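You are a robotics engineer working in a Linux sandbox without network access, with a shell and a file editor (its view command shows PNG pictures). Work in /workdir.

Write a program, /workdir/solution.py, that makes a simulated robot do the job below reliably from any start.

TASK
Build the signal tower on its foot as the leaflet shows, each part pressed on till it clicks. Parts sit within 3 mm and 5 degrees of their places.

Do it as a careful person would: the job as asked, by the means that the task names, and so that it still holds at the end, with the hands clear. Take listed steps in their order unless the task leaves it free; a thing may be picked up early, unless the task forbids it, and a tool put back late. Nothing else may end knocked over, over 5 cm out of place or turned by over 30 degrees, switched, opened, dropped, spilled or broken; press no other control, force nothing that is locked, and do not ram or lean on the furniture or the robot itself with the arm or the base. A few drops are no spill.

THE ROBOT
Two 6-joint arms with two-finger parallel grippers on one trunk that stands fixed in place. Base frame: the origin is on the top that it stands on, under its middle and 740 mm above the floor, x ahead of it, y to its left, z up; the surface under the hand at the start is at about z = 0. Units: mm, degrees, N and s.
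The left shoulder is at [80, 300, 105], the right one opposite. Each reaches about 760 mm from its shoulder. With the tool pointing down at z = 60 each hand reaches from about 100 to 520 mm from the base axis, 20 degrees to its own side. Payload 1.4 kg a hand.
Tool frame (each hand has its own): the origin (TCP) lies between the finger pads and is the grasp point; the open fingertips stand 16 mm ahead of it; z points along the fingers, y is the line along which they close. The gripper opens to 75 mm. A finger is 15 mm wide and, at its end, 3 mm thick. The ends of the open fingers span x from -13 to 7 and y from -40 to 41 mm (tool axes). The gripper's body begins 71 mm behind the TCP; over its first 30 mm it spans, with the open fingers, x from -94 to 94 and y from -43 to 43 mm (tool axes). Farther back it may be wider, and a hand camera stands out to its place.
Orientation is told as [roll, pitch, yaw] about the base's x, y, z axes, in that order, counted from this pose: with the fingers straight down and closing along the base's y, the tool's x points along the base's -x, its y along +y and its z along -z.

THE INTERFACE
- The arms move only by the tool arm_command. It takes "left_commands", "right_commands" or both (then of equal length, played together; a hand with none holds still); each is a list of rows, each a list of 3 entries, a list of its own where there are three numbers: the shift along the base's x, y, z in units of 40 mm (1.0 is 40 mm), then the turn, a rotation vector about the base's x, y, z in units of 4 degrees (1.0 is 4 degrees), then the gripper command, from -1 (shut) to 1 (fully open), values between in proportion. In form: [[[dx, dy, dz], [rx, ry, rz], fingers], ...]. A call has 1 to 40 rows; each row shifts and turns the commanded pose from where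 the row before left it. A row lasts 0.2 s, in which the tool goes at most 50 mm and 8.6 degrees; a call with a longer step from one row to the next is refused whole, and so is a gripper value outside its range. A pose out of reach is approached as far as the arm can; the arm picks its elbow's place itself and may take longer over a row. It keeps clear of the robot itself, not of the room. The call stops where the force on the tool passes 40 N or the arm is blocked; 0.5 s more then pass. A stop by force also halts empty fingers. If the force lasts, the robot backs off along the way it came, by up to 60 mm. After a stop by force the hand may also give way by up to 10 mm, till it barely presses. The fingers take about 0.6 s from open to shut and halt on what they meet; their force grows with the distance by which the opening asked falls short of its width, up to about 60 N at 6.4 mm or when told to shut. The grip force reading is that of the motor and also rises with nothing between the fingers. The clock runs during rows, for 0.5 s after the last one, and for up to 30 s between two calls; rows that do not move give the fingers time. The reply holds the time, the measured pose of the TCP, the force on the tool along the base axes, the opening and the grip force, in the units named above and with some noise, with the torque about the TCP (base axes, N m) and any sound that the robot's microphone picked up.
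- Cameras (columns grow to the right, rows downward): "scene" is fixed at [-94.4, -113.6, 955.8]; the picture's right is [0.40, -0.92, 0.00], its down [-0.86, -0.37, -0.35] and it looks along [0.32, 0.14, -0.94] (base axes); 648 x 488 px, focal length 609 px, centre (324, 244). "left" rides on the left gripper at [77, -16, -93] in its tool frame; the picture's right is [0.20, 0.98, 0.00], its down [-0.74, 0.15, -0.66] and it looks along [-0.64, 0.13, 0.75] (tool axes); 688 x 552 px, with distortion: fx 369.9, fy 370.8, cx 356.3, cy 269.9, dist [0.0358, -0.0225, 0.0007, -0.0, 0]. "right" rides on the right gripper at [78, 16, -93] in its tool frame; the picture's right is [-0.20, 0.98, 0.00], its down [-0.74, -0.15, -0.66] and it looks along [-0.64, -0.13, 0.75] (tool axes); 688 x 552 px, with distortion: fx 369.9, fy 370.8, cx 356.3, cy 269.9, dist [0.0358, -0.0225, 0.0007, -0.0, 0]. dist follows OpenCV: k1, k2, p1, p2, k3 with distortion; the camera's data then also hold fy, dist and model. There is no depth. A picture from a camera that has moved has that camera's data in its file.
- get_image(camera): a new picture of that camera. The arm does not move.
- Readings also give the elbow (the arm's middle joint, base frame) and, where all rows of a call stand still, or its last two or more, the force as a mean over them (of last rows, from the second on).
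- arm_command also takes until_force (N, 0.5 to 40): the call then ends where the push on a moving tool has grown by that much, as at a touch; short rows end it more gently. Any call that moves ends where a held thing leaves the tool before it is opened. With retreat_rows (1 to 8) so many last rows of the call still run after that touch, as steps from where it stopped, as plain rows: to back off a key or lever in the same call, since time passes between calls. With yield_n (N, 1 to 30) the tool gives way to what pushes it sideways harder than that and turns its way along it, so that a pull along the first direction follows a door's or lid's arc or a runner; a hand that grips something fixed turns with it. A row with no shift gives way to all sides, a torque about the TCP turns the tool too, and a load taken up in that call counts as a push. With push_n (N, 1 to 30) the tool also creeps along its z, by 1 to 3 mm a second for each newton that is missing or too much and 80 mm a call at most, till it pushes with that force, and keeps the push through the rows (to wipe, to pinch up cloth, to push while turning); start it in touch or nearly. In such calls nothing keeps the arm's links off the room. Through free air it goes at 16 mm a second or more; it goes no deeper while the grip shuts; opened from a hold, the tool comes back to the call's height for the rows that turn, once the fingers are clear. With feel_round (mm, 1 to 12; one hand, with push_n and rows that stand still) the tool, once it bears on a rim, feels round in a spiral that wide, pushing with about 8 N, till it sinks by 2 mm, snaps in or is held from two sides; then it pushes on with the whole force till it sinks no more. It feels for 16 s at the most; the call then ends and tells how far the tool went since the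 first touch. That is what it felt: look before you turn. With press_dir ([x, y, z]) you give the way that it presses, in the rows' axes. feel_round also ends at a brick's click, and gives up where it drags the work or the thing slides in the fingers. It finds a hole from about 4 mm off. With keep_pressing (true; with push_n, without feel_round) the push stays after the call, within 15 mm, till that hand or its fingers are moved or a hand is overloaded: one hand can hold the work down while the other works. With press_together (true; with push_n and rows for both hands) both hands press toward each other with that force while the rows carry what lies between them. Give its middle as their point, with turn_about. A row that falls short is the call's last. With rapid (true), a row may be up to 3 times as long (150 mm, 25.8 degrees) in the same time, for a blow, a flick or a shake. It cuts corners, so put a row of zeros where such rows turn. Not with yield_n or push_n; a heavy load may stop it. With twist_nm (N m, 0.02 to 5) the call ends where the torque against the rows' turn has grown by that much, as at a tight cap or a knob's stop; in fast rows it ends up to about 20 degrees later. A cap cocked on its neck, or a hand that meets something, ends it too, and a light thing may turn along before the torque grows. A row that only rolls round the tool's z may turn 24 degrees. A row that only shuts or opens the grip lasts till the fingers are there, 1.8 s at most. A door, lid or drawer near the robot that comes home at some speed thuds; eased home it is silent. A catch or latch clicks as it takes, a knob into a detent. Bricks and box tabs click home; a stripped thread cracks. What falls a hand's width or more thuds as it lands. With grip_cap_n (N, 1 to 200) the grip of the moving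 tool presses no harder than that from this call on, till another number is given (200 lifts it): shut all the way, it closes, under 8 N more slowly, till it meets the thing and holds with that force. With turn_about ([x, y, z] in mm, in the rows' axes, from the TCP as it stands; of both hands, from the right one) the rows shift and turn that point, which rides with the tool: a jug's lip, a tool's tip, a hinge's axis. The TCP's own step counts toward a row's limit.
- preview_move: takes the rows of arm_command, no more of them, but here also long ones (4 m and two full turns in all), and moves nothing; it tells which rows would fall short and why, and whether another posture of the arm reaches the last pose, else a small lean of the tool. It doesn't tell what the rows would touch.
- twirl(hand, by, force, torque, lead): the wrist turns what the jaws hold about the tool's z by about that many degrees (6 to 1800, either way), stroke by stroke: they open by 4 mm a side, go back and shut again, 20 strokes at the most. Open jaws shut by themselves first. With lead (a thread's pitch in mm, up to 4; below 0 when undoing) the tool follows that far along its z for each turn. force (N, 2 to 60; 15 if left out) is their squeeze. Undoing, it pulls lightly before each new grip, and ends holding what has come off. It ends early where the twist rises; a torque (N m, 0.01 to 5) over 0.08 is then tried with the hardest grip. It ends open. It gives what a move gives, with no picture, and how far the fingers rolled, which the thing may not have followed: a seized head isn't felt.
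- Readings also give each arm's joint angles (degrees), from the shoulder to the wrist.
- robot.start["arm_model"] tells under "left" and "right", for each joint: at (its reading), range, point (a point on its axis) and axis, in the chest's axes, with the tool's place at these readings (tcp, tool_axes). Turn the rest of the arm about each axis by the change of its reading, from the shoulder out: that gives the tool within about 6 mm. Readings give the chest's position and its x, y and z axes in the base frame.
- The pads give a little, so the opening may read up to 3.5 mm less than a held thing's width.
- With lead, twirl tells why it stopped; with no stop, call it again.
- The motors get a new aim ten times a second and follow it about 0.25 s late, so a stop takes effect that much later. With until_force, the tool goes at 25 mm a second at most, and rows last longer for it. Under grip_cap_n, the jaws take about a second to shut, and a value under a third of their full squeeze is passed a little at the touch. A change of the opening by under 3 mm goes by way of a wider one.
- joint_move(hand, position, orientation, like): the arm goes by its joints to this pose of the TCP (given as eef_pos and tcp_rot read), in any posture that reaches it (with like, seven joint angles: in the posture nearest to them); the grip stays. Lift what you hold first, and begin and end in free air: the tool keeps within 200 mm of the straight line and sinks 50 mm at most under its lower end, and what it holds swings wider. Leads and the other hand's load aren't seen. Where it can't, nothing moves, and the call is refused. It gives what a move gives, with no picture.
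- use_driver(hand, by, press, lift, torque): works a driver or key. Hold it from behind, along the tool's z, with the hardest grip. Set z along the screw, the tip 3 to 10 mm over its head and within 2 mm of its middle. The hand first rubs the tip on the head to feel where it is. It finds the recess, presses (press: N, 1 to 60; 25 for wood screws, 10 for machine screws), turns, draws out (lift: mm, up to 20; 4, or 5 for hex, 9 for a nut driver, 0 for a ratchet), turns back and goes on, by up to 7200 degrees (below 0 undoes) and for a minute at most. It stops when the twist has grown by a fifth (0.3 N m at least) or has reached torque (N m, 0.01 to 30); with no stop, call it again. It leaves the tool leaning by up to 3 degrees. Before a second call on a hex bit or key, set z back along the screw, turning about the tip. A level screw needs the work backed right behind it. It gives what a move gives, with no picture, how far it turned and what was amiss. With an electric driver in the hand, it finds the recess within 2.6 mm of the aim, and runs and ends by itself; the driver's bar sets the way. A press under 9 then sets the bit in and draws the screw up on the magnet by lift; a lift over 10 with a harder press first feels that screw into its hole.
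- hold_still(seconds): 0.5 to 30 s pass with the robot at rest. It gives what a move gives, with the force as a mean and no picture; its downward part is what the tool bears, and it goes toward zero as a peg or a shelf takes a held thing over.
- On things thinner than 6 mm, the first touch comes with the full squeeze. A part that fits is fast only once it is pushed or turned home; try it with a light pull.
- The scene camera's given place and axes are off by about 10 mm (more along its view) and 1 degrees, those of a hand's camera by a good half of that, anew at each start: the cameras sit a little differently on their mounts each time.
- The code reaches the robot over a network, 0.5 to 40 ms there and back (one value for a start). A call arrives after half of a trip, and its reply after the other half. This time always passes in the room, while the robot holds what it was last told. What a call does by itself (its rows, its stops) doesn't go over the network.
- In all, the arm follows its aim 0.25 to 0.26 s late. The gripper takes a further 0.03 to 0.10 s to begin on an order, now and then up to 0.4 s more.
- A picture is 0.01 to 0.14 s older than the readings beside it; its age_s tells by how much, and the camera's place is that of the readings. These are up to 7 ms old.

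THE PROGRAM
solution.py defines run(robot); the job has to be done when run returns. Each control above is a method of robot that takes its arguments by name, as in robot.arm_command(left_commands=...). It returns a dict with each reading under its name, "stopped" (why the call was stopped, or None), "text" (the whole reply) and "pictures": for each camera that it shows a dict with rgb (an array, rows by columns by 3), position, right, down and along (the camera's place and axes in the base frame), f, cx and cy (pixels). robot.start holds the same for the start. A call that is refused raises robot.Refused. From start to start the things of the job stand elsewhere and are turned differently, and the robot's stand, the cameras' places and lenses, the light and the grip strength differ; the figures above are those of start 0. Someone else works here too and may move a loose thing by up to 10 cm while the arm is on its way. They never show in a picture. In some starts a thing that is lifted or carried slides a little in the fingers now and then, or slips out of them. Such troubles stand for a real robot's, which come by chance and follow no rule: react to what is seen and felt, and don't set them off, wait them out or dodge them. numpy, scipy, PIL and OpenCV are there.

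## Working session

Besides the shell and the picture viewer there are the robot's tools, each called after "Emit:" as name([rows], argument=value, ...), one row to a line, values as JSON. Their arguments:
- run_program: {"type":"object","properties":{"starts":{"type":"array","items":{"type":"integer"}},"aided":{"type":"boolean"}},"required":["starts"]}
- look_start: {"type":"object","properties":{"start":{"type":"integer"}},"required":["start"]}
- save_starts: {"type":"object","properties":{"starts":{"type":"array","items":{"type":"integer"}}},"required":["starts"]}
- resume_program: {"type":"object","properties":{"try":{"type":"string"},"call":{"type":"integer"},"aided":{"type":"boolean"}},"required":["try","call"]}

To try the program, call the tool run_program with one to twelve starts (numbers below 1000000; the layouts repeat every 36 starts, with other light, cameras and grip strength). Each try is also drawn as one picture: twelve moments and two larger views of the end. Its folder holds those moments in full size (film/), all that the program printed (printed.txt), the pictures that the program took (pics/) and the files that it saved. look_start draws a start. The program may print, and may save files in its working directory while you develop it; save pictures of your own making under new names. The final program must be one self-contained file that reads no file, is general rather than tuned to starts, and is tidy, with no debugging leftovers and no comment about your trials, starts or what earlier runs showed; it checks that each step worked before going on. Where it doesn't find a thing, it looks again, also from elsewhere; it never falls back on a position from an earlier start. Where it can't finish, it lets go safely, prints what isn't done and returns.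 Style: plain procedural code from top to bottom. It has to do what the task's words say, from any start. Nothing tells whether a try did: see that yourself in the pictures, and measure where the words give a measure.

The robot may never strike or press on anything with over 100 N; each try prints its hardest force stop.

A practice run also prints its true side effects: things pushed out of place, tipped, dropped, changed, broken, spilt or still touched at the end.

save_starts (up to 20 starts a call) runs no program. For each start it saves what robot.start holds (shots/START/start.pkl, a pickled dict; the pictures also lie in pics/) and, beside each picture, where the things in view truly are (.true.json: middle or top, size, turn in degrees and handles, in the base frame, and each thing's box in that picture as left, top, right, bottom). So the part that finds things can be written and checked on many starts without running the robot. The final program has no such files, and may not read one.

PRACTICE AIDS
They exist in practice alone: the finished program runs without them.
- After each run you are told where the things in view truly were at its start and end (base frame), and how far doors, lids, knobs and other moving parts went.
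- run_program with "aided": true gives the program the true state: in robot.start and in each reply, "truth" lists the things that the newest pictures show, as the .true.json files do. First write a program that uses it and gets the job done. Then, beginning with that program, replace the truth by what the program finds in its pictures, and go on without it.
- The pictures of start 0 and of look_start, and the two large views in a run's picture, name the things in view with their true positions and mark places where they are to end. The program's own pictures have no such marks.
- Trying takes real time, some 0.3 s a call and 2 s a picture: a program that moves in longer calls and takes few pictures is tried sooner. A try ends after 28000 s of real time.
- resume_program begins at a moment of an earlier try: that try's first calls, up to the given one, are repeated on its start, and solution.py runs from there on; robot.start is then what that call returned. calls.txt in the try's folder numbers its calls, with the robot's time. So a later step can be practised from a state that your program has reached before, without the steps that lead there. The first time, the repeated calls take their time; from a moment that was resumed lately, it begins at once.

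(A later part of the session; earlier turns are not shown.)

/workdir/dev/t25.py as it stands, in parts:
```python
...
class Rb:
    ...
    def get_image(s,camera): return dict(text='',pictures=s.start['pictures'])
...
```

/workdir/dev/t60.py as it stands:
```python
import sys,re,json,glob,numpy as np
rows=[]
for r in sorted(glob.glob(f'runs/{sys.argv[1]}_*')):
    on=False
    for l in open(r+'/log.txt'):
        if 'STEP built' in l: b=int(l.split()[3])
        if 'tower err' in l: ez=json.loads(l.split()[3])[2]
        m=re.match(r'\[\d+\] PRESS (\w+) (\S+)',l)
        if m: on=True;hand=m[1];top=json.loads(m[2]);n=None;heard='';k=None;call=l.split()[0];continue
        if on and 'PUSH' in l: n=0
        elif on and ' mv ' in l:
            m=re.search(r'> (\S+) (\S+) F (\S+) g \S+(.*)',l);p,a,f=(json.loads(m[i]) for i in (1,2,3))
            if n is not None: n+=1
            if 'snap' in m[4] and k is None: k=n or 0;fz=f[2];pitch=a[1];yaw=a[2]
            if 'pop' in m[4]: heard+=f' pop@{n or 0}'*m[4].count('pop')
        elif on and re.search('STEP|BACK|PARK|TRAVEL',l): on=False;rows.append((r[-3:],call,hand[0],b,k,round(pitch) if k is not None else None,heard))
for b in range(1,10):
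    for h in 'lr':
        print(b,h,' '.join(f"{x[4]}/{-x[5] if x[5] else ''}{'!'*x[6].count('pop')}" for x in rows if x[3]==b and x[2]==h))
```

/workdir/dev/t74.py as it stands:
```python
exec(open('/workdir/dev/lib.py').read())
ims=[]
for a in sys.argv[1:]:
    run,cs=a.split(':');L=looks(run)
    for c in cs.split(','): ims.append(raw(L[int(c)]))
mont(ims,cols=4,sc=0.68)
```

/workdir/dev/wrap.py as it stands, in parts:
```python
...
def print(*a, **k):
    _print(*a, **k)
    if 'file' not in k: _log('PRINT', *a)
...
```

```bash
cd /workdir && W=170 dev/lg 053_start280 96 204 | head -220; python3 dev/t60.py 053
```

```text
[96]    pic left
[96]   locate (4, 2.0) share 0.81 11.6 d [-0.1,0.1,0.1] tilt [0.1,0.1]
[96]   held [3.2,0.4,25.0] [-24.3,-0.4]
[96]   locate (4, 1.5) share 0.80 11.1 d [-0.7,-0.8,0.1] tilt [-0.0,-0.1]
[96]   tower err [-3.9,2.4,-2.0] bend [1.8,-1.7,-0.9] off [0.8,2.0,12.4] tilt [0.3,-0.1]
[97]    mv l 1 [-0.8,-2.0,-4.9] > [287.6,-123.6,97.0] [1.6,-23.4,-62.2] F [1.1,-1.2,1.3] g 48.4
[98]    mv l 1 [0.2,-0.2,-1.0] > [287.3,-123.7,95.9] [1.6,-23.4,-62.2] F [0.6,-1.8,0.7] g 48.4
[99]    pic left
[99]   locate (4, 2.0) share 0.83 11.8 d [-0.0,-0.1,-0.0] tilt [0.1,0.0]
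[99]   held [3.2,0.3,25.0] [-24.3,-0.3]
[99]   locate (4, 1.5) share 0.79 10.7 d [-1.6,-0.9,-0.7] tilt [-0.0,-0.0]
[99]   tower err [-2.3,3.4,-1.3] bend [1.8,-1.7,-0.9] off [1.1,0.9,8.6] tilt [0.2,0.1]
[100]    mv l 1 [-1.1,-0.9,-1.1] > [286.8,-124.4,95.4] [1.6,-23.4,-62.3] F [1.0,-0.8,1.0] g 48.4
[101]    mv l 1 [-0.4,-0.2,-0.4] > [286.8,-124.5,94.6] [1.6,-23.4,-62.4] F [1.0,-0.1,1.1] g 48.4
[102]    pic left
[102]   locate (4, 2.0) share 0.83 12.1 d [-0.0,0.1,0.0] tilt [-0.0,-0.1]
[102]   held [3.3,0.4,24.9] [-24.4,-0.4]
[102]   locate (4, 1.5) share 0.80 10.8 d [0.0,-0.0,0.2] tilt [0.0,-0.0]
[102]   tower err [-2.4,3.4,-1.5] bend [1.8,-1.7,-0.9] off [0.5,0.3,7.1] tilt [0.2,0.1]
[103]    mv l 3 [0.0,0.0,0.0] > [287.5,-125.1,95.1] [1.6,-23.4,-62.3] F [-1.8,3.6,-1.3] g 48.8
[104]    mv l 3 [0.0,0.0,0.0] > [287.6,-124.8,94.5] [1.5,-23.4,-62.3] F [-0.4,-1.1,1.0] g 52.6
[105]    mv l 3 [0.0,0.0,0.0] > [286.8,-125.3,94.2] [1.8,-23.4,-62.5] F [2.0,-2.3,1.6] g 65.7
[105] STEP built 3 snaps 2 pops 0
[105] FASTEN left
[105] SEE_TOP left 33
[106]    mv l 5 [1.2,-2.2,33.0] > [289.0,-128.0,127.8] [1.8,-23.7,-62.5] F [-2.0,4.9,-2.4] g 65.7
[107]    mv l 3 [0.0,0.0,0.0] > [289.0,-127.7,127.2] [1.8,-23.7,-62.4] F [1.1,-1.1,1.7] g 32.8
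[108]    pic left
[108]   locate (12, 6.0) share 0.84 12.4 d [0.5,1.2,1.4] tilt [-0.3,0.6]
[108] PRESS left [288.0,-126.5,101.4]
[109]    mv l 1 [0.5,-0.3,-2.7] > [288.5,-127.5,125.7] [1.8,-23.6,-62.5] F [0.2,0.3,1.7] g 32.8
[110]    pic scene
[111]    mv l 3 [0.0,0.0,-4.7] > [289.0,-128.5,120.5] [1.8,-23.8,-62.5] F [2.5,-3.7,4.3] g 32.8
[111] PUSH left 1 22 2
[112]    pic scene
[112]   sway [-0.25,0.28]
[113]    mv l 1 [-0.7,-0.7,-0.7] > [289.0,-128.1,119.5] [1.7,-23.5,-62.4] F [-3.1,5.4,-2.3] g 32.8
[114]    pic scene
[114]   sway [-0.13,0.32]
[115]    mv l 1 [-1.0,-0.3,-0.9] > [288.3,-128.4,119.5] [1.8,-23.6,-62.5] F [1.6,-2.2,4.9] g 32.8
[116]    pic scene
[116]   sway [-0.22,0.07]
[117]    mv l 1 [-0.2,-0.3,-0.7] > [288.3,-128.4,119.3] [1.8,-23.6,-62.5] F [0.4,0.4,2.9] g 32.8
[118]    pic scene
[118]   sway [-0.26,0.17]
[119]    mv l 1 [-0.4,-0.7,-0.7] > [288.0,-128.5,119.1] [1.7,-23.8,-62.5] F [1.8,-1.5,7.1] g 32.8
[120]    pic scene
[120]   sway [-0.08,0.25]
[121]    mv l 1 [-1.0,0.0,-0.9] > [287.8,-128.7,119.1] [1.7,-23.5,-62.5] F [0.9,0.0,4.3] g 32.8
[122]    pic scene
[122]   sway [-0.08,0.18]
[123]    mv l 1 [-0.8,0.1,-0.9] > [287.6,-129.0,118.7] [1.6,-23.4,-62.5] F [-2.0,6.2,2.5] g 32.8
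[124]    pic scene
[124]   sway [0.03,0.16]
[125]    mv l 1 [-0.9,0.6,-1.0] > [287.9,-128.7,118.5] [1.6,-23.5,-62.5] F [1.8,-2.4,8.7] g 32.8
[126]    pic scene
[126]   sway [-0.01,0.29]
[127]    mv l 1 [-1.2,0.2,-1.0] > [287.7,-128.7,118.3] [1.4,-23.5,-62.5] F [-1.6,4.6,5.9] g 32.8
[128]    pic scene
[128]   sway [-0.18,0.36]
[129]    mv l 1 [-1.0,-0.6,-0.8] > [287.4,-129.0,118.2] [1.4,-23.4,-62.6] F [-0.9,4.6,5.0] g 32.8
[130]    pic scene
[130]   sway [-0.06,0.16]
[131]    mv l 1 [-0.7,0.2,-0.9] > [287.3,-128.8,118.2] [1.4,-23.5,-62.5] F [1.5,-0.4,9.2] g 32.8
[132]    pic scene
[132]   sway [-0.23,0.21]
[133]    mv l 1 [-0.5,-0.6,-0.7] > [287.4,-128.9,118.0] [1.2,-23.3,-62.5] F [-2.3,4.7,6.3] g 32.8
[134]    pic scene
[134]   sway [-0.08,0.18]
[135]    mv l 1 [-0.7,0.1,-0.9] > [287.1,-128.9,118.0] [1.2,-23.4,-62.5] F [2.3,0.1,12.2] g 32.8
[136]    pic scene
[136]   sway [-0.16,0.25]
[137]    mv l 1 [-0.7,-0.3,-0.8] > [286.9,-128.9,117.7] [1.3,-23.6,-62.6] F [2.8,0.8,12.7] g 32.8
[138]    pic scene
[138]   sway [-0.23,0.18]
[139]    mv l 1 [-0.4,-0.5,-0.7] > [286.9,-128.9,117.5] [1.2,-23.4,-62.6] F [-1.0,6.2,9.4] g 32.8
[140]    pic scene
[140]   sway [-0.12,0.22]
[141]    mv l 1 [-0.8,-0.1,-0.9] > [288.6,-132.3,117.8] [1.2,-24.2,-62.6] F [0.0,4.3,9.5] g 32.9 heard: pop
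[141] PRINT [141] heard: pop
[142]    pic scene
[142]   sway [3.15,1.14]
[143]    mv l 4 [-4.4,6.0,-2.8] > [287.5,-130.7,117.2] [1.2,-23.7,-62.7] F [3.0,0.6,15.6] g 32.9
[144]    pic scene
[144]   sway [2.38,0.55]
[145]    mv l 4 [-4.4,5.9,-2.7] > [286.2,-128.2,116.5] [1.1,-23.3,-62.7] F [2.8,-0.1,17.0] g 32.9
[146]    pic scene
[146]   sway [0.05,-0.31]
[147]    mv l 1 [0.3,1.4,-1.0] > [286.4,-127.8,116.1] [1.1,-23.0,-62.6] F [0.8,2.6,15.4] g 32.9
[148]    pic scene
[148]   sway [0.19,-0.11]
[149]    mv l 2 [-0.5,1.6,-1.2] > [286.1,-127.9,116.0] [1.2,-22.9,-62.7] F [2.4,1.0,18.3] g 32.9
[150]    mv l 16 [19.9,-12.2,18.8] > [288.4,-128.8,119.7] [1.9,-23.8,-62.6] F [-1.8,3.6,-1.9] g 32.8
[151]    mv l 4 [0.0,0.0,12.0] > [288.3,-128.9,131.4] [1.9,-23.7,-62.6] F [-1.9,3.8,-1.4] g 32.8
[151] STEP built 3 snaps 2 pops 1
[151] FASTEN left
[151] SEE_TOP left 33
[152]    mv l 1 [-0.3,1.5,-4.2] > [287.7,-127.0,125.0] [1.9,-23.1,-62.5] F [2.1,-4.2,1.9] g 32.8
[153]    mv l 3 [0.0,0.0,0.0] > [287.7,-127.0,124.9] [1.9,-23.1,-62.5] F [1.6,-2.9,2.0] g 32.8
[154]    pic left
[154]   locate (12, 6.0) share 0.88 12.4 d [0.1,0.5,0.4] tilt [-0.1,0.8]
[154] PRESS left [287.8,-127.0,100.4]
[155]    mv l 1 [1.6,-1.7,-1.3] > [288.3,-127.4,124.7] [1.9,-23.2,-62.5] F [-0.9,3.3,-1.1] g 32.8
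[156]    mv l 1 [0.7,-0.9,-0.8] > [289.0,-129.2,125.3] [1.9,-23.4,-62.5] F [-1.7,3.8,-2.0] g 32.8
[157]    mv l 1 [0.2,0.3,-1.2] > [289.1,-128.4,123.2] [1.9,-23.3,-62.5] F [1.6,-3.9,1.8] g 32.8
[158]    pic scene
[159]    mv l 2 [0.0,0.0,-3.1] > [289.2,-128.8,120.1] [1.9,-23.3,-62.5] F [2.5,-4.5,3.6] g 32.8
[159] PUSH left 1 22 2
[160]    pic scene
[160]   sway [0.3,0.07]
[161]    mv l 2 [-1.3,1.9,-1.4] > [289.4,-128.3,119.8] [1.8,-23.4,-62.4] F [1.4,-3.4,2.4] g 32.8
[162]    pic scene
[162]   sway [0.17,0.24]
[163]    mv l 2 [-1.5,1.1,-1.2] > [288.7,-128.5,119.3] [1.9,-23.4,-62.5] F [1.6,-3.2,4.2] g 32.8
[164]    pic scene
[164]   sway [0.08,0.0]
[165]    mv l 1 [-0.7,1.0,-1.1] > [289.0,-128.3,119.1] [1.8,-23.1,-62.4] F [1.5,-1.6,5.7] g 32.8
[166]    pic scene
[166]   sway [0.11,0.19]
[167]    mv l 1 [-1.2,0.9,-1.1] > [289.0,-128.0,118.9] [1.7,-23.1,-62.4] F [-2.4,5.1,-0.3] g 32.8
[168]    pic scene
[168]   sway [0.12,-0.04]
[169]    mv l 1 [-0.6,1.3,-1.1] > [289.0,-128.0,118.7] [1.8,-23.2,-62.4] F [-1.2,3.8,1.8] g 32.8
[170]    pic scene
[170]   sway [0.04,-0.04]
[171]    mv l 1 [-0.5,0.9,-1.0] > [289.0,-128.1,118.7] [1.8,-23.2,-62.4] F [1.4,-2.6,7.8] g 32.8
[172]    pic scene
[172]   sway [-0.07,0.15]
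[173]    mv l 1 [-0.7,0.2,-0.9] > [288.8,-128.2,118.5] [1.7,-23.1,-62.4] F [-2.0,2.8,3.1] g 32.8
[174]    pic scene
[174]   sway [-0.0,0.08]
[175]    mv l 1 [-0.7,0.6,-1.0] > [288.1,-128.5,118.2] [1.8,-23.0,-62.5] F [-2.0,4.7,5.3] g 32.8
[176]    pic scene
[176]   sway [0.14,0.03]
[177]    mv l 1 [-0.8,1.2,-1.2] > [288.8,-128.1,118.3] [1.6,-22.8,-62.4] F [1.3,-2.4,11.0] g 32.8
[178]    pic scene
[178]   sway [0.18,0.07]
[179]    mv l 2 [-1.0,1.3,-1.2] > [287.6,-128.5,117.5] [1.7,-22.9,-62.6] F [-1.5,4.1,7.6] g 32.8
[180]    pic scene
[180]   sway [0.12,0.34]
[181]    mv l 2 [-1.6,0.7,-1.1] > [287.7,-128.3,117.3] [1.6,-22.9,-62.5] F [0.6,-0.6,11.3] g 32.8
[182]    pic scene
[182]   sway [0.06,0.21]
[183]    mv l 1 [-1.1,0.6,-1.1] > [287.8,-128.1,117.1] [1.4,-22.9,-62.4] F [-2.2,3.4,8.1] g 32.8
[184]    pic scene
[184]   sway [0.08,0.21]
[185]    mv l 1 [-1.2,0.7,-1.1] > [287.1,-128.5,116.9] [1.4,-22.9,-62.5] F [-1.2,3.1,11.4] g 32.8
[186]    pic scene
[186]   sway [0.01,0.13]
[187]    mv l 1 [-0.8,0.5,-1.0] > [287.0,-128.4,116.8] [1.4,-22.6,-62.6] F [-1.6,2.3,11.3] g 32.8
[188]    pic scene
[188]   sway [0.12,-0.06]
[189]    mv l 1 [-0.5,1.2,-1.1] > [286.9,-128.3,116.7] [1.4,-22.9,-62.5] F [0.5,-0.8,14.9] g 32.8
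[190]    pic scene
[190]   sway [0.11,0.12]
[191]    mv l 1 [-1.0,1.0,-1.1] > [287.1,-128.0,116.3] [1.4,-22.5,-62.5] F [-0.3,1.5,13.7] g 32.8
[192]    pic scene
[192]   sway [0.15,0.09]
[193]    mv l 1 [-1.0,1.2,-1.1] > [286.8,-127.9,116.1] [1.4,-22.8,-62.6] F [0.2,-0.9,18.1] g 32.8
[194]    mv l 15 [16.2,-16.2,17.3] > [290.1,-129.7,119.6] [1.8,-23.6,-62.4] F [0.3,0.2,2.2] g 32.8
[195]    mv l 4 [0.0,0.0,12.0] > [290.6,-130.2,131.3] [1.8,-23.9,-62.4] F [-1.8,2.5,-1.5] g 32.8
[195] STEP built 3 snaps 2 pops 1
[195] FASTEN left
[195] SEE_TOP left 33
[196]    mv l 1 [-2.7,2.9,-4.1] > [287.4,-126.2,125.1] [1.8,-23.3,-62.5] F [2.6,-4.0,1.8] g 32.8
[197]    mv l 3 [0.0,0.0,0.0] > [287.3,-126.2,125.0] [1.8,-23.2,-62.5] F [1.9,-4.4,1.6] g 32.8
[198]    pic left
[198]   locate (12, 6.0) share 0.83 12.4 d [-0.0,0.5,0.3] tilt [-0.3,0.7]
[199]    mv l 3 [0.0,0.0,0.0] > [287.7,-126.1,125.9] [1.7,-23.6,-62.4] F [1.4,-3.4,0.0] g 75.0
[200]    mv l 1 [-1.5,2.7,0.0] > [286.1,-123.3,125.3] [1.7,-23.4,-62.4] F [1.6,-4.7,0.8] g 75.0
[200] GRASP left green lens [287.7,-127.5,63.3] 19.2
[201]    mv l 4 [0.1,-0.1,-26.3] > [286.5,-123.0,98.5] [1.7,-23.5,-62.3] F [2.3,-5.4,1.4] g 75.0
[202]    mv l 3 [0.0,0.0,0.0] > [286.6,-122.9,99.9] [1.8,-23.7,-62.4] F [2.5,-2.7,2.8] g 48.4
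[203]    mv l 16 [0.0,0.0,46.0] > [285.5,-123.9,146.5] [1.8,-23.8,-62.6] F [-1.9,4.4,-3.5] g 48.4
[203] PRINT the green lens did not sit right
[203] BACK_OFF
[203] STEP built 2 snaps 2 pops 1
[203] MOUNT left -84.5
[203] TRAVEL left [287.7,-128.0,124.0] -84.5 24.5
[203] PARK right
[204]    mv l 4 [3.8,0.3,-5.9] > [289.3,-123.6,140.8] [2.3,-22.6,-84.8] F [0.5,-1.2,-1.1] g 48.4
1 l 4/12 1/21 4/10
1 r 3/25 4/20 6/18 0/-19 5/19 5/20 2/19 1/21 5/19
2 l 4/28 4/17
2 r 7/18 7/10 3/24 3/8 4/22 6/20 6/20 4/19 3/20 2/20
3 l 1/23 3/22 5/34 2/27 8/19 2/19 None/! None/ 3/33
3 r 4/19 5/24 2/22 2/20
4 l 1/22 2/18 0/30! 1/35 2/20 2/20 5/18!
4 r 3/18 6/20 2/21 0/20
5 l 4/30 1/35 4/25
5 r 6/17 5/24 2/20 3/24 1/9 1/25 4/35 1/25
6 l 2/38 2/28! 3/26 4/24 4/27
6 r 0/29! 9/20 3/24 1/22 0/31 2/25
7 l 4/33 3/34
7 r 4/24! 3/31 4/24 7/21 5/34 6/31 3/28 2/25 4/34
8 l 4/35 3/35
8 r 3/33 4/35 4/30 3/24 5/33 5/22 7/24 2/31 2/24
9 l 13/32 12/36 15/34 11/36 12/30
9 r 15/30 13/39 16/26 14/23 11/35 13/22!
```

```bash
cd /workdir && ls runs/053_start280 && grep -n "heard" runs/053_start280/log.txt | cut -c1-200; W=170 dev/lg 053_start280 50 95 'locate|held|tower err' | head -90; cat dev/wrap.py
```

```text
calls.txt
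cps.pkl
film
film.png
log.txt
looks.pkl
pics
printed.txt
solution.py
107:[43]    mv r 1 [-0.6,-0.6,-0.5] > [280.4,-125.8,73.8] [2.2,-20.9,36.3] F [1.4,1.0,3.9] g 0.0 heard: snap
182:[75]    mv r 1 [-1.5,-0.5,-0.7] > [279.7,-126.2,106.9] [1.6,-19.9,36.6] F [0.9,0.7,1.4] g 0.0 heard: snap
312:[141]    mv l 1 [-0.8,-0.1,-0.9] > [288.6,-132.3,117.8] [1.2,-24.2,-62.6] F [0.0,4.3,9.5] g 32.9 heard: pop
313:[141] PRINT [141] heard: pop
507:[223]    mv l 6 [0.9,1.1,-45.4] > [333.8,19.0,61.8] [2.6,-24.2,-16.8] F [-6.6,1.1,27.1] g 48.4 heard: pop
508:[223] PRINT [223] heard: pop
[50]    pic right
[50]   locate (6, 2) share 0.76 10.2 d [-0.1,-0.6,0.4] tilt [0.0,0.1]
[50]   see_part green lamp [305.1,-277.1,0.0] err [5.4,-3.7,0.8] bend [1.4,0.5,-0.7]
[51]    mv r 3 [0.3,-0.7,-38.5] > [293.3,-274.0,24.0] [1.9,-20.8,5.0] F [0.7,1.2,2.1] g 74.4
[52]    pic right
[52]   locate (6, 2) share 0.74 9.6 d [-0.2,-0.0,0.0] tilt [0.1,-0.0]
[52]   see_part green lamp [305.0,-277.2,0.0] err [5.4,-3.7,0.7] bend [1.4,0.3,-0.7]
[52] GRASP right green lamp [305.0,-277.2,0.0] 3.9
[53]    mv r 1 [-0.5,-0.2,-5.2] > [292.7,-274.0,18.6] [1.7,-20.0,5.4] F [0.3,-0.5,1.8] g 74.4
[54]    mv r 3 [0.0,0.0,0.0] > [293.2,-274.5,18.2] [1.6,-19.8,5.4] F [-3.0,-0.6,4.4] g 48.8
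[55]    mv r 5 [0.0,0.0,68.0] > [293.8,-274.5,84.4] [1.6,-19.9,5.4] F [-0.3,0.0,-1.1] g 48.8
[56]    pic right
[56]   locate (4, 2.0) share 0.82 10.4 d [-0.1,-0.3,0.2] tilt [0.1,0.0]
[56]   held [0.1,-0.5,20.3] [-19.4,0.0]
[56] STEP built 1 snaps 1 pops 0
[56] MOUNT right 37.1
[56] TRAVEL right [287.7,-128.0,85.0] 37.1 19.8
[56] PARK left
[57]    mv r 8 [-16.8,146.1,15.6] > [274.8,-130.0,100.6] [1.5,-19.7,36.9] F [-1.6,-2.0,-1.5] g 48.8
[58]    pic right
[58]   locate (4, 2.0) share 0.77 10.2 d [-0.4,-0.1,0.2] tilt [0.1,0.0]
[58]   held [0.4,-0.3,20.0] [-19.5,-0.0]
[58]   locate (30, 6) share 0.76 10.3 d [0.6,-0.8,0.3] tilt [-0.1,-0.2]
[58]   tower err [4.9,-2.7,0.4] bend [1.5,0.6,-0.7] off [-2.8,-1.2,32.0] tilt [0.5,0.7]
[59]    mv r 3 [2.8,1.2,-18.0] > [278.1,-127.9,84.4] [1.6,-20.2,36.6] F [0.4,0.0,0.7] g 48.8
[60]    pic right
[60]   locate (4, 2.0) share 0.79 10.6 d [-0.1,-0.1,0.1] tilt [0.1,0.1]
[60]   held [0.5,-0.3,19.9] [-19.7,-0.0]
[60]   locate (4, 1.5) share 0.74 9.3 d [-0.3,0.2,0.2] tilt [0.1,-0.1]
[60]   tower err [5.2,-2.8,0.3] bend [1.7,0.5,-0.8] off [0.8,0.8,15.8] tilt [0.1,0.5]
[61]    mv r 2 [-0.8,-0.8,-8.3] > [277.8,-128.8,76.0] [1.7,-20.2,36.5] F [0.5,-0.3,0.6] g 48.8
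[62]    pic right
[62]   locate (4, 2.0) share 0.80 10.8 d [-0.2,-0.1,0.1] tilt [0.1,0.0]
[62]   held [0.7,-0.3,19.7] [-19.8,-0.0]
[62]   locate (4, 1.5) share 0.71 8.7 d [0.1,-0.2,0.2] tilt [0.2,0.0]
[62]   tower err [5.1,-2.6,0.0] bend [1.8,0.4,-0.8] off [0.2,-0.0,7.2] tilt [0.1,0.4]
[63]    mv r 3 [0.0,0.0,0.0] > [277.6,-128.7,74.9] [1.7,-20.0,36.5] F [-0.9,-0.5,-0.2] g 49.0
[64]    mv r 3 [0.0,0.0,0.0] > [277.3,-128.8,74.6] [1.5,-20.0,36.6] F [1.2,1.7,-0.1] g 53.0
[65]    mv r 3 [0.0,0.0,0.0] > [279.1,-128.0,75.6] [1.6,-20.1,36.5] F [-1.7,-0.6,-0.4] g 66.0
[65] STEP built 2 snaps 1 pops 0
[65] FASTEN right
[65] SEE_TOP right 0
[66]    mv r 5 [1.1,0.9,39.4] > [279.8,-126.0,113.2] [1.6,-20.1,36.7] F [0.1,0.0,-2.3] g 66.0
[67]    mv r 3 [0.0,0.0,0.0] > [279.9,-126.5,114.8] [1.6,-20.4,36.6] F [0.7,1.2,0.5] g 0.0
[68]    pic right
[68]   locate (12, 6.0) share 0.79 10.7 d [-0.3,0.7,0.2] tilt [-0.0,-0.1]
[68] PRESS right [287.4,-127.4,89.2]
[69]    mv r 2 [1.9,1.5,-3.7] > [280.9,-125.7,111.5] [1.6,-20.1,36.6] F [-0.2,-0.3,1.9] g 0.0
[70]    pic scene
[71]    mv r 2 [0.0,0.0,-3.9] > [281.1,-126.1,107.9] [1.6,-20.1,36.5] F [-0.4,0.8,2.6] g 0.0
[71] PUSH right 1 22 1
[72]    pic scene
[72]   sway [0.42,-0.01]
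[73]    mv r 2 [-2.2,-1.7,-0.9] > [280.7,-126.2,107.8] [1.6,-20.0,36.5] F [1.1,1.2,3.4] g 0.0
[74]    pic scene
[74]   sway [0.17,-0.21]
[75]    mv r 1 [-1.5,-0.5,-0.7] > [279.7,-126.2,106.9] [1.6,-19.9,36.6] F [0.9,0.7,1.4] g 0.0 heard: snap
[76]    mv r 4 [3.7,2.3,6.0] > [280.8,-125.7,111.5] [1.5,-20.1,36.6] F [1.1,0.1,-1.0] g 0.0
[77]    mv r 4 [0.0,0.0,12.0] > [281.3,-124.5,122.7] [1.5,-20.4,36.7] F [0.8,0.1,-2.0] g 0.0
[77] STEP built 2 snaps 2 pops 0
[77] SEARCH ['green lens']
[78]    pic scene
[78] PICK left green lens -58.3 25
[78] TRAVEL left [329.9,154.9,68.0] -58.3 25
[78] PARK right
[79]    mv r 7 [-11.3,-175.5,67.3] > [271.5,-300.9,190.5] [0.2,-19.8,-0.5] F [-1.8,0.3,-2.5] g 0.0
[80]    mv l 14 [70.6,-212.4,-107.6] > [328.1,158.7,83.2] [2.3,-23.3,-59.4] F [0.3,-0.4,0.8] g 75.0
[81]    pic left
[81]   locate (36, 6) share 0.86 13.6 d [-3.1,0.4,-3.0] tilt [1.0,-0.4]
[81]   locate (16, 6) share 0.75 10.3 d [-0.4,0.5,8.7] tilt [1.2,-0.5]
[81]   locate (16, 6) share 0.57 7.6 d [0.9,-0.7,19.5] tilt [0.6,0.0]
[81]   locate (16, 6) share 0.81 10.2 d [-0.2,0.5,10.6] tilt [1.1,-0.5]
[81]   locate (16, 6) share 0.72 5.2 d [1.4,-1.7,19.1] tilt [0.7,0.3]
[81]   see_part green lens [328.4,154.7,0.0] err [-4.2,3.6,3.7] bend [1.1,-2.2,-0.5]
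[82]    mv l 2 [0.2,-0.7,-24.9] > [329.1,158.0,57.6] [1.1,-23.0,-58.7] F [-2.3,-0.8,0.1] g 75.0
[83]    pic left
[83]   locate (6, 2) share 0.87 13.3 d [0.0,0.3,-0.2] tilt [0.1,0.0]
[83]   see_part green lens [328.5,155.0,0.0] err [-4.2,3.6,3.9] bend [0.9,-2.2,-0.5]
[84]    mv l 3 [-0.6,0.3,-31.2] > [327.6,156.9,27.3] [1.1,-22.8,-59.0] F [0.7,-0.1,1.3] g 75.0
[85]    pic left
[85]   locate (6, 2) share 0.82 11.9 d [-1.2,-1.5,0.3] tilt [0.0,-0.1]
[85]   see_part green lens [327.4,153.4,0.0] err [-4.2,3.6,3.6] bend [1.0,-2.4,-0.5]
[85] GRASP left green lens [327.4,153.4,0.0] 10.3
[86]    mv l 1 [-0.3,-0.1,-5.6] > [327.4,157.5,20.7] [1.0,-22.7,-59.0] F [0.0,0.4,1.5] g 75.0
[87]    mv l 3 [0.0,0.0,0.0] > [328.2,156.9,20.7] [1.0,-22.7,-59.0] F [-0.6,0.1,0.5] g 48.4
[88]    mv l 5 [0.0,0.0,68.0] > [328.6,157.1,86.9] [0.9,-22.6,-59.0] F [0.0,-0.3,-1.7] g 48.4
[89]    pic left
[89]   locate (4, 2.0) share 0.87 12.2 d [0.2,0.9,0.2] tilt [-0.1,-0.1]
[89]   held [3.0,0.3,25.3] [-24.3,-0.3]
[89] STEP built 2 snaps 2 pops 0


# ======================= development wrapper
import pickle, time, traceback
_D = dict(calls=0, pics=0, looks=[], cps={})
_f = lambda a, n=1: str(np.round(np.asarray(a, float), n).tolist()).replace(', ', ',')
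def _log(*a):
    with open('log.txt', 'a') as o: print(f"[{_D['calls']}]", *a, file=o)
def _snap(): return pickle.dumps({k: v for k, v in S.items() if k not in ('robot', 'reply')})
class _Spy:
    def __init__(s, r): s.r = r; s.start = r.start; s.Refused = r.Refused
    def __getattr__(s, n):
        def call(**k):
            out = getattr(s.r, n)(**k); _D['calls'] += 1
            if n == 'get_image':
                _D['pics'] += 1
                _D['looks'].append(dict(call=_D['calls'], cam=k['camera'], S=_snap(), pic={a: b for a, b in out['pictures'][k['camera']].items() if a != 'rgb'},
                    jpg=cv2.imencode('.png', out['pictures'][k['camera']]['rgb'])[1], truth=out.get('truth'), reply={a: b for a, b in S['reply'].items() if a not in ('pictures', 'truth', 'arm_model')}))
                with open('looks.pkl', 'ab') as o: pickle.dump(_D['looks'].pop(), o)
                t = [(x['name'][:9], x['centre'], x['foot_top_z'][0], x['tilt']) for x in out.get('truth') or [] if 'foot' in S and 'tilt' in x and norm(np.array(x['centre'][:2]) - S['foot'][:2]) < 45 and k['camera'] != 'scene']
                _log('   pic', k['camera'], *sorted(t, key=lambda x: x[2])[-2:])
            elif n == 'arm_command':
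                h = 'left' if 'left_commands' in k else 'right'
                extra = [l[:200] for l in out['text'].split('\n') if not l.startswith(('left_', 'right_', 'chest', 'time_s')) and 'joints allow' not in l]
                _log('   mv', h[0], len(k[h + '_commands']), _f(40 * np.sum([r[0] for r in k[h + '_commands']], 0)), '>', _f(out[h + '_eef_pos']), _f(out[h + '_tcp_rot']), 'F', _f(out[h + '_force']), 'g', out[h + '_finger_gap'], *extra)
                if extra and not extra == ['heard: snap']: print(f"[{_D['calls']}]", *extra)
            return out
        return call
def _trace(name, after=None, before=None):
    if name not in globals(): return
    fn = globals()[name]
    def w(*a, **k):
        if before: before(*a, **k)
        out = fn(*a, **k)
        if after: after(out, *a, **k)
        return out
    globals()[name] = w
def _cp():
    _D['cps'][_D['calls']] = _snap(); pickle.dump(_D['cps'], open('cps.pkl', 'wb'))
def _rel(h):
    if not S['held']: return ''
    p, R = pose(h)
    return 'off ' + _f(p + R @ S['held']['p'] - S['foot'] - seat_height(S['built']) * UP) + ' tilt ' + _f(np.degrees((R @ S['held']['R'][:, 2])[:2]))
_err = lambda h: f"err {_f(S['error'][h][0])} bend {_f(turn_of(S['error'][h][1]))}"
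_trace('locate', lambda o, v, sh, p, R, *a: _log('  locate', a, 'share %.2f %.1f' % (o['share'], o['score']), 'd', _f(o['p'] - p), 'tilt', _f(np.degrees((o['R'][:, 2] - R[:, 2])[:2]))))
_trace('see_part', lambda o, h, v, n, s: _log('  see_part', n, _f(o), _err(h)))
_trace('see_held', lambda o, h, *a: _log('  held', _f(S['held']['p']), _f(np.degrees(S['held']['R'][:2, 2]))))
_trace('see_tower', lambda o, h, *a: _log('  tower', _err(h), _rel(h)))
_trace('sway', lambda o, *a: (_log('  sway', _f((o @ turn(bearing(S['hand'], S['foot']) * UP))[:2], 2)), _D.setdefault('sw', []).append(_f((o @ turn(bearing(S['hand'], S['foot']) * UP))[:2], 2))))
_trace('fit_fingers', lambda o, h, p: _log('  calib', h, '%.2f' % o[0], _f(o[1]['p'])))
_trace('note', lambda o, f: _log('  note', *[f'{n}:{s:.2f}{_f(p[:2], 0)}' for n, (s, p) in f.items()]))
for _n in ('survey', 'search', 'pick', 'mount', 'press', 'grasp', 'see_top', 'back_off', 'put_down', 'park', 'travel', 'refasten', 'push', 'reseat', 'recover', 'fasten', 'lay_up', 'stand_up'):
    _trace(_n, before=lambda *a, _n=_n: (_log(_n.upper(), *[_f(x) if isinstance(x, (np.ndarray, float)) else x for x in a if not isinstance(x, dict) and np.ndim(x) < 2]), _cp()))
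_trace('next_step', before=lambda: (_cp(), _log('STEP built', S['built'], 'snaps', clicks(), 'pops', S['sounds'].count('pop'))))
_run = run
_print = print
def print(*a, **k):
    _print(*a, **k)
    if 'file' not in k: _log('PRINT', *a)
def run(robot):
    t = time.time()
    try:
        if RESUME:
            S.update(pickle.loads(RESUME)); _D['calls'] = RESUME_CALL
            S.setdefault('surveyed', RESUME_CALL > 12); S.setdefault('to repair', []); S.setdefault('foot yaw', 0); S.setdefault('sounds', ['pop'] * S.get('pops', 0) + ['snap'] * S.get('snaps', 0))
            S['robot'] = _Spy(robot); S['reply'] = robot.start
            if 'left_eef_pos' not in robot.start: S['reply'] = robot.hold_still(seconds=0.5)
            exec(RESUME_CODE, globals())
        else:
            _run(_Spy(robot))
    finally:
        _print('END built', S.get('built'), 'snaps', S.get('sounds',[]).count('snap'), 'pops', S.get('sounds',[]).count('pop'), 'calls', _D['calls'], 'pics', _D['pics'], 'real %.0f' % (time.time() - t), 'cpu %.0f' % time.process_time())
```

```bash
cd /workdir && sed -n 105,118p runs/053_start280/calls.txt | cut -c1-220; cat > solution.py <<'EOF'
def run(robot):
    print(robot.start.get('text', '')[:600])
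    for x in robot.start.get('truth') or []:
        if x['name'] in ('green lens', 'green lamp', 'black base'):
            print(x)
EOF
```

```text
105 124.8 s arm_command
106 126.4 s arm_command
107 127.7 s arm_command
108 127.8 s get_image
109 128.8 s arm_command
110 128.9 s get_image
111 130.2 s arm_command
112 130.3 s get_image
113 131.2 s arm_command
114 131.2 s get_image
115 132.0 s arm_command
116 132.0 s get_image
117 132.8 s arm_command
118 132.8 s get_image
```

Emit:
resume_program(try="053_start280", call=112, aided=true)

```text
start 280: the program ran to its end; ended at 130 s after 0 calls; force stops 0; side effects: st green lens is still touched; picture: runs/054_start280/film.png
truly, at the start (base frame, mm): black terminal base middle [389.0, 22.0, 15.0], turned -80.0 degrees; green lamp unit middle [295.0, -275.0, 19.0], turned 57.0 degrees; green lens middle [326.0, 151.0, 19.0], turned 179.0 degrees; yellow lamp unit middle [285.0, 231.0, 19.0], turned 69.0 degrees; yellow lens middle [220.0, -43.0, 19.0], turned 73.0 degrees; red lamp unit middle [106.0, 12.0, 19.0], turned 19.0 degrees; red lens middle [385.0, -208.0, 19.0], turned 33.0 degrees; grey buzzer middle [127.0, -95.0, 14.0], turned 116.0 degrees; white top cap middle [252.0, 95.0, 9.0], turned -77.0 degrees; orange finger pin middle [320.0, 305.0, 24.0], turned -90.0 degrees; orange finger pin middle [320.0, 345.0, 24.0], turned -90.0 degrees; orange finger pin middle [320.0, 385.0, 24.0], turned -90.0 degrees; orange finger pin middle [320.0, 425.0, 24.0], turned -90.0 degrees; brass air fitting middle [225.0, 362.0, 20.0], turned -90.0 degrees; leaflet middle [549.0, 570.0, 133.0], turned -90.0 degrees; leaflet middle [575.0, -22.0, 133.0], turned -84.0 degrees
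truly, at the end (base frame, mm): black terminal base middle [280.0, -130.0, 41.0], turned -86.0 degrees; green lamp unit middle [280.0, -130.0, 69.0], turned 89.0 degrees; green lens middle [280.0, -131.0, 81.0], turned 176.0 degrees; yellow lens middle [220.0, -43.0, 19.0], turned 73.0 degrees; red lamp unit middle [106.0, 12.0, 19.0], turned 19.0 degrees; red lens middle [385.0, -208.0, 19.0], turned 33.0 degrees; grey buzzer middle [127.0, -95.0, 14.0], turned 116.0 degrees; white top cap middle [252.0, 95.0, 9.0], turned -77.0 degrees; leaflet middle [575.0, -22.0, 133.0], turned -84.0 degrees; orange finger pin middle [320.0, 305.0, 24.0], turned -90.0 degrees
taken
{'name': 'green lens', 'centre': [280.0, -131.0, 81.0], 'size': [50.0, 50.0, 37.0], 'yaw': 176.0, 'tilt': 2, 'foot_top_z': [62.0, 101.0]}
```

Emit:
resume_program(try="053_start280", call=108, aided=true)

```text
start 280: the program ran to its end; ended at 128 s after 0 calls; force stops 0; side effects: none; picture: runs/055_start280/film.png
truly, at the start (base frame, mm): black terminal base middle [389.0, 22.0, 15.0], turned -80.0 degrees; green lamp unit middle [295.0, -275.0, 19.0], turned 57.0 degrees; green lens middle [326.0, 151.0, 19.0], turned 179.0 degrees; yellow lamp unit middle [285.0, 231.0, 19.0], turned 69.0 degrees; yellow lens middle [220.0, -43.0, 19.0], turned 73.0 degrees; red lamp unit middle [106.0, 12.0, 19.0], turned 19.0 degrees; red lens middle [385.0, -208.0, 19.0], turned 33.0 degrees; grey buzzer middle [127.0, -95.0, 14.0], turned 116.0 degrees; white top cap middle [252.0, 95.0, 9.0], turned -77.0 degrees; orange finger pin middle [320.0, 305.0, 24.0], turned -90.0 degrees; orange finger pin middle [320.0, 345.0, 24.0], turned -90.0 degrees; orange finger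 pin middle [320.0, 385.0, 24.0], turned -90.0 degrees; orange finger pin middle [320.0, 425.0, 24.0], turned -90.0 degrees; brass air fitting middle [225.0, 362.0, 20.0], turned -90.0 degrees; leaflet middle [549.0, 570.0, 133.0], turned -90.0 degrees; leaflet middle [575.0, -22.0, 133.0], turned -84.0 degrees
truly, at the end (base frame, mm): black terminal base middle [280.0, -130.0, 41.0], turned -86.0 degrees; green lamp unit middle [280.0, -130.0, 69.0], turned 89.0 degrees; green lens middle [280.0, -130.0, 82.0], turned 176.0 degrees; yellow lens middle [220.0, -43.0, 19.0], turned 73.0 degrees; red lamp unit middle [106.0, 12.0, 19.0], turned 19.0 degrees; red lens middle [385.0, -208.0, 19.0], turned 33.0 degrees; grey buzzer middle [127.0, -95.0, 14.0], turned 116.0 degrees; white top cap middle [252.0, 95.0, 9.0], turned -77.0 degrees; leaflet middle [575.0, -22.0, 133.0], turned -84.0 degrees; orange finger pin middle [320.0, 305.0, 24.0], turned -90.0 degrees
taken
{'name': 'green lens', 'centre': [280.0, -130.0, 82.0], 'size': [50.0, 50.0, 37.0], 'yaw': 176.0, 'tilt': 0, 'foot_top_z': [64.0, 101.0]}
```

Emit:
resume_program(try="053_start280", call=154, aided=true)

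```text
start 280: the program ran to its end; ended at 154 s after 0 calls; force stops 0; side effects: none; picture: runs/056_start280/film.png
truly, at the start (base frame, mm): black terminal base middle [389.0, 22.0, 15.0], turned -80.0 degrees; green lamp unit middle [295.0, -275.0, 19.0], turned 57.0 degrees; green lens middle [326.0, 151.0, 19.0], turned 179.0 degrees; yellow lamp unit middle [285.0, 231.0, 19.0], turned 69.0 degrees; yellow lens middle [220.0, -43.0, 19.0], turned 73.0 degrees; red lamp unit middle [106.0, 12.0, 19.0], turned 19.0 degrees; red lens middle [385.0, -208.0, 19.0], turned 33.0 degrees; grey buzzer middle [127.0, -95.0, 14.0], turned 116.0 degrees; white top cap middle [252.0, 95.0, 9.0], turned -77.0 degrees; orange finger pin middle [320.0, 305.0, 24.0], turned -90.0 degrees; orange finger pin middle [320.0, 345.0, 24.0], turned -90.0 degrees; orange finger pin middle [320.0, 385.0, 24.0], turned -90.0 degrees; orange finger pin middle [320.0, 425.0, 24.0], turned -90.0 degrees; brass air fitting middle [225.0, 362.0, 20.0], turned -90.0 degrees; leaflet middle [549.0, 570.0, 133.0], turned -90.0 degrees; leaflet middle [575.0, -22.0, 133.0], turned -84.0 degrees
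truly, at the end (base frame, mm): black terminal base middle [280.0, -130.0, 41.0], turned -86.0 degrees; green lamp unit middle [280.0, -130.0, 69.0], turned 89.0 degrees; green lens middle [280.0, -130.0, 81.0], turned 176.0 degrees; yellow lens middle [220.0, -43.0, 19.0], turned 73.0 degrees; red lamp unit middle [106.0, 12.0, 19.0], turned 19.0 degrees; red lens middle [385.0, -208.0, 19.0], turned 33.0 degrees; grey buzzer middle [127.0, -95.0, 14.0], turned 116.0 degrees; white top cap middle [252.0, 95.0, 9.0], turned -77.0 degrees; leaflet middle [575.0, -22.0, 133.0], turned -84.0 degrees; orange finger pin middle [320.0, 305.0, 24.0], turned -90.0 degrees
taken
{'name': 'green lens', 'centre': [280.0, -130.0, 81.0], 'size': [50.0, 50.0, 37.0], 'yaw': 176.0, 'tilt': 0, 'foot_top_z': [62.0, 99.0]}
```

```bash
cd /workdir && W=170 dev/lg 053_start280 204 226 | head -70; python3 dev/t74.py 053_start280:108,154,198,205
```

```text
[204]    mv l 4 [3.8,0.3,-5.9] > [289.3,-123.6,140.8] [2.3,-22.6,-84.8] F [0.5,-1.2,-1.1] g 48.4
[205]    pic left
[205]   locate (4, 2.0) share 0.81 11.0 d [0.9,0.3,-0.5] tilt [-0.2,-0.5]
[205]   held [6.9,0.5,34.5] [-24.1,-0.6]
[205]   locate (30, 6) share 0.48 6.3 d [1.2,-2.4,1.0] tilt [2.1,-3.5]
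[205]   locate (120, 6) share 0.43 8.1 d [107.3,-90.2,-34.7] tilt [2.5,-1.8]
[205] PRINT the top of the tower does not show
[205] BACK_OFF
[205] STEP built 2 snaps 2 pops 1
[205] MOUNT left -39.5
[205] TRAVEL left [287.7,-128.0,124.0] -39.5 24.9
[205] PARK right
[206]    mv l 8 [-5.5,-2.7,-0.3] > [283.1,-126.2,138.3] [2.3,-23.0,-41.0] F [-1.3,3.8,-3.1] g 48.4
[207]    pic left
[207]   locate (4, 2.0) share 0.85 11.4 d [0.1,-0.1,-0.1] tilt [0.1,0.1]
[207]   held [6.8,0.4,34.7] [-24.2,-0.5]
[207]   locate (30, 6) share 0.47 6.4 d [-0.6,1.1,4.3] tilt [-0.3,-1.8]
[207]   locate (120, 6) share 0.45 6.1 d [-1.3,1.5,5.4] tilt [-0.2,-2.0]
[207] PRINT the top of the tower does not show
[207] BACK_OFF
[208]    mv l 6 [0.0,0.0,50.0] > [282.4,-123.1,170.9] [2.6,-22.3,-41.2] F [1.7,-2.9,-0.3] g 48.4 left hand out of reach, approached as far as the arm can: row 5 (row 5: j
[208] PRINT [208] left hand out of reach, approached as far as the arm can: row 5 (row 5: joint 4 at its end (1 is at the shoulder); short by 8.0 mm and 0.0 degrees)
[208] STEP built 2 snaps 2 pops 1
[208] MOUNT left -107.0
[208] TRAVEL left [287.7,-128.0,124.0] -107.0 24.9
[208] PARK right
[209]    mv l 12 [10.0,-0.7,-30.4] > [294.0,-125.1,142.4] [1.6,-23.9,-107.0] F [-3.3,5.2,-3.8] g 48.4
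[210]    pic left
[210]   locate (4, 2.0) share 0.79 11.0 d [0.0,0.1,-0.0] tilt [0.0,-0.0]
[210]   held [6.9,0.4,34.7] [-24.2,-0.5]
[210]   locate (30, 6) share 0.42 6.2 d [1.4,-2.4,20.3] tilt [0.5,0.3]
[210]   locate (120, 6) share 0.41 7.7 d [102.5,-90.7,-36.5] tilt [1.9,-2.8]
[210] PRINT the top of the tower does not show
[210] BACK_OFF
[210] STEP built 2 snaps 2 pops 1
[210] MOUNT left -62.0
[210] TRAVEL left [287.7,-128.0,124.0] -62.0 24.9
[210] PARK right
[211]    mv l 8 [-7.7,0.8,-1.9] > [285.2,-124.5,139.3] [2.0,-23.0,-63.6] F [1.9,-4.0,0.7] g 48.4
[212]    pic left
[212]   locate (4, 2.0) share 0.86 11.4 d [0.2,0.1,0.0] tilt [-0.2,-0.1]
[212]   held [6.9,0.6,34.6] [-24.2,-0.7]
[212]   locate (30, 6) share 0.45 6.4 d [1.7,-2.6,-0.7] tilt [0.6,-1.8]
[212]   locate (120, 6) share 0.43 6.0 d [1.9,2.3,-1.4] tilt [0.3,2.9]
[212] PRINT the top of the tower does not show
[212] BACK_OFF
[213]    mv l 6 [0.0,0.0,50.0] > [283.7,-120.9,185.3] [1.9,-22.5,-63.4] F [1.7,-3.4,-1.1] g 48.4
[213] STEP built 2 snaps 2 pops 1
[213] MOUNT left -84.5
[213] TRAVEL left [287.7,-128.0,124.0] -84.5 24.9
[213] PARK right
[214]    mv l 4 [5.6,-2.5,-44.8] > [292.1,-128.1,148.5] [3.0,-25.0,-84.9] F [-1.4,2.6,-1.3] g 48.4
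[215]    pic left
[215]   locate (4, 2.0) share 0.80 11.4 d [-0.1,0.1,0.0] tilt [0.1,-0.0]
[215]   held [7.0,0.5,34.5] [-24.2,-0.6]
[215]   locate (30, 6) share 0.52 5.9 d [9.0,-15.3,28.8] tilt [-0.3,-0.0]
[215]   locate (120, 6) share 0.49 6.3 d [10.2,-16.8,23.3] tilt [0.5,2.8]
[215] PRINT the top of the tower does not show
[215] BACK_OFF
[215] STEP built 2 snaps 2 pops 1
[215] MOUNT left -39.5
[215] TRAVEL left [287.7,-128.0,124.0] -39.5 25.0
[215] PARK right
[216]    mv l 8 [-8.3,1.8,-8.0] > [282.6,-125.6,137.3] [1.8,-22.3,-41.1] F [0.0,0.2,-0.4] g 48.4
[217]    pic left
[217]   locate (4, 2.0) share 0.86 11.4 d [0.0,-0.2,-0.1] tilt [0.1,0.2]
[217]   held [6.9,0.4,34.6] [-24.2,-0.4]
[217]   locate (30, 6) share 0.44 6.0 d [-1.5,1.2,14.6] tilt [2.6,-0.4]
[217]   locate (120, 6) share 0.42 5.7 d [4.7,4.2,1.7] tilt [1.5,1.7]
[217] PRINT the top of the tower does not show
```

```bash
cd /workdir && cat > solution.py <<'EOF'
import time
def show(tag, r):
    print(tag, [l for l in r.get('text', '').split('\n') if 'heard' in l or l.startswith(('time_s', 'left_eef', 'left_force'))],
          [(x['centre'], x['tilt'], x['foot_top_z']) for x in r.get('truth') or [] if x['name'] == 'green lens'])
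def run(robot):
    show('start', robot.start)
    for k in range(3):
        show('hold', robot.hold_still(seconds=0.5))
        show('pic', robot.get_image(camera='scene'))
EOF
```

```text
(no output)
```

Emit:
resume_program(try="053_start280", call=111, aided=true)

```text
start 280: the program ran to its end; ended at 133 s after 6 calls; force stops 0; side effects: st green lens is still touched; picture: runs/057_start280/film.png
truly, at the start (base frame, mm): black terminal base middle [389.0, 22.0, 15.0], turned -80.0 degrees; green lamp unit middle [295.0, -275.0, 19.0], turned 57.0 degrees; green lens middle [326.0, 151.0, 19.0], turned 179.0 degrees; yellow lamp unit middle [285.0, 231.0, 19.0], turned 69.0 degrees; yellow lens middle [220.0, -43.0, 19.0], turned 73.0 degrees; red lamp unit middle [106.0, 12.0, 19.0], turned 19.0 degrees; red lens middle [385.0, -208.0, 19.0], turned 33.0 degrees; grey buzzer middle [127.0, -95.0, 14.0], turned 116.0 degrees; white top cap middle [252.0, 95.0, 9.0], turned -77.0 degrees; orange finger pin middle [320.0, 305.0, 24.0], turned -90.0 degrees; orange finger pin middle [320.0, 345.0, 24.0], turned -90.0 degrees; orange finger pin middle [320.0, 385.0, 24.0], turned -90.0 degrees; orange finger pin middle [320.0, 425.0, 24.0], turned -90.0 degrees; brass air fitting middle [225.0, 362.0, 20.0], turned -90.0 degrees; leaflet middle [549.0, 570.0, 133.0], turned -90.0 degrees; leaflet middle [575.0, -22.0, 133.0], turned -84.0 degrees
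truly, at the end (base frame, mm): black terminal base middle [280.0, -130.0, 41.0], turned -86.0 degrees; green lamp unit middle [280.0, -130.0, 69.0], turned 89.0 degrees; green lens middle [280.0, -130.0, 81.0], turned 176.0 degrees; yellow lens middle [220.0, -43.0, 19.0], turned 73.0 degrees; red lamp unit middle [106.0, 12.0, 19.0], turned 19.0 degrees; red lens middle [385.0, -208.0, 19.0], turned 33.0 degrees; grey buzzer middle [127.0, -95.0, 14.0], turned 116.0 degrees; white top cap middle [252.0, 95.0, 9.0], turned -77.0 degrees; leaflet middle [575.0, -22.0, 133.0], turned -84.0 degrees; orange finger pin middle [320.0, 305.0, 24.0], turned -90.0 degrees
start ['time_s: 130.2', 'left_eef_pos: [289.2, -128.4, 120.5]', 'left_force: [2.4, -5.6, 5.0]'] [([280.0, -131.0, 81.0], 2, [62.0, 101.0])]
hold ['time_s: 131.3', 'left_eef_pos: [288.7, -127.7, 119.8]', 'left_force: [1.4, -2.5, 4.0]', 'heard: snap'] [([280.0, -130.0, 81.0], 0, [62.0, 99.0])]
pic [] [([280.0, -130.0, 81.0], 0, [62.0, 99.0])]
hold ['time_s: 132.3', 'left_eef_pos: [288.7, -127.7, 119.7]', 'left_force: [1.8, -2.5, 2.1]'] [([280.0, -130.0, 81.0], 0, [62.0, 99.0])]
pic [] [([280.0, -130.0, 81.0], 0, [62.0, 99.0])]
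hold ['time_s: 133.4', 'left_eef_pos: [288.7, -127.7, 119.7]', 'left_force: [1.6, -3.0, 3.2]'] [([280.0, -130.0, 81.0], 0, [62.0, 99.0])]
pic [] [([280.0, -130.0, 81.0], 0, [62.0, 99.0])]
```

Emit:
resume_program(try="053_start280", call=113, aided=true)

```text
start 280: the program ran to its end; ended at 134 s after 6 calls; force stops 0; side effects: none; picture: runs/058_start280/film.png
truly, at the start (base frame, mm): black terminal base middle [389.0, 22.0, 15.0], turned -80.0 degrees; green lamp unit middle [295.0, -275.0, 19.0], turned 57.0 degrees; green lens middle [326.0, 151.0, 19.0], turned 179.0 degrees; yellow lamp unit middle [285.0, 231.0, 19.0], turned 69.0 degrees; yellow lens middle [220.0, -43.0, 19.0], turned 73.0 degrees; red lamp unit middle [106.0, 12.0, 19.0], turned 19.0 degrees; red lens middle [385.0, -208.0, 19.0], turned 33.0 degrees; grey buzzer middle [127.0, -95.0, 14.0], turned 116.0 degrees; white top cap middle [252.0, 95.0, 9.0], turned -77.0 degrees; orange finger pin middle [320.0, 305.0, 24.0], turned -90.0 degrees; orange finger pin middle [320.0, 345.0, 24.0], turned -90.0 degrees; orange finger pin middle [320.0, 385.0, 24.0], turned -90.0 degrees; orange finger pin middle [320.0, 425.0, 24.0], turned -90.0 degrees; brass air fitting middle [225.0, 362.0, 20.0], turned -90.0 degrees; leaflet middle [549.0, 570.0, 133.0], turned -90.0 degrees; leaflet middle [575.0, -22.0, 133.0], turned -84.0 degrees
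truly, at the end (base frame, mm): black terminal base middle [280.0, -130.0, 41.0], turned -86.0 degrees; green lamp unit middle [280.0, -130.0, 69.0], turned 89.0 degrees; green lens middle [280.0, -130.0, 81.0], turned 176.0 degrees; yellow lens middle [220.0, -43.0, 19.0], turned 73.0 degrees; red lamp unit middle [106.0, 12.0, 19.0], turned 19.0 degrees; red lens middle [385.0, -208.0, 19.0], turned 33.0 degrees; grey buzzer middle [127.0, -95.0, 14.0], turned 116.0 degrees; white top cap middle [252.0, 95.0, 9.0], turned -77.0 degrees; leaflet middle [575.0, -22.0, 133.0], turned -84.0 degrees; orange finger pin middle [320.0, 305.0, 24.0], turned -90.0 degrees
start ['time_s: 131.2', 'left_eef_pos: [288.9, -128.1, 119.6]', 'left_force: [-2.8, 4.2, -1.3]'] [([280.0, -130.0, 81.0], 0, [62.0, 99.0])]
hold ['time_s: 132.2', 'left_eef_pos: [289.0, -128.3, 119.8]', 'left_force: [-2.1, 3.7, -1.7]'] [([280.0, -130.0, 81.0], 0, [62.0, 99.0])]
pic [] [([280.0, -130.0, 81.0], 0, [62.0, 99.0])]
hold ['time_s: 133.3', 'left_eef_pos: [289.0, -128.4, 119.8]', 'left_force: [-1.4, 3.3, -1.7]'] [([280.0, -130.0, 81.0], 0, [62.0, 99.0])]
pic [] [([280.0, -130.0, 81.0], 0, [62.0, 99.0])]
hold ['time_s: 134.4', 'left_eef_pos: [289.0, -128.4, 119.8]', 'left_force: [-2.6, 3.2, -1.0]'] [([280.0, -130.0, 81.0], 0, [62.0, 99.0])]
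pic [] [([280.0, -130.0, 81.0], 0, [62.0, 99.0])]
```

```bash
cd /workdir && cat > solution.py <<'EOF'
import time
def show(tag, r):
    print(tag, [l for l in r.get('text', '').split('\n') if 'heard' in l or l.startswith(('time_s', 'left_eef', 'left_force'))],
          [(x['centre'], x['tilt'], x['foot_top_z']) for x in r.get('truth') or [] if x['name'] == 'green lens'], list(r) if tag == 'pic' else '')
def run(robot):
    show('start', robot.start)
    time.sleep(1.5)
    for k in range(2):
        show('hold', robot.hold_still(seconds=0.5))
    show('pic', robot.get_image(camera='scene'))
EOF
```

```text
(no output)
```

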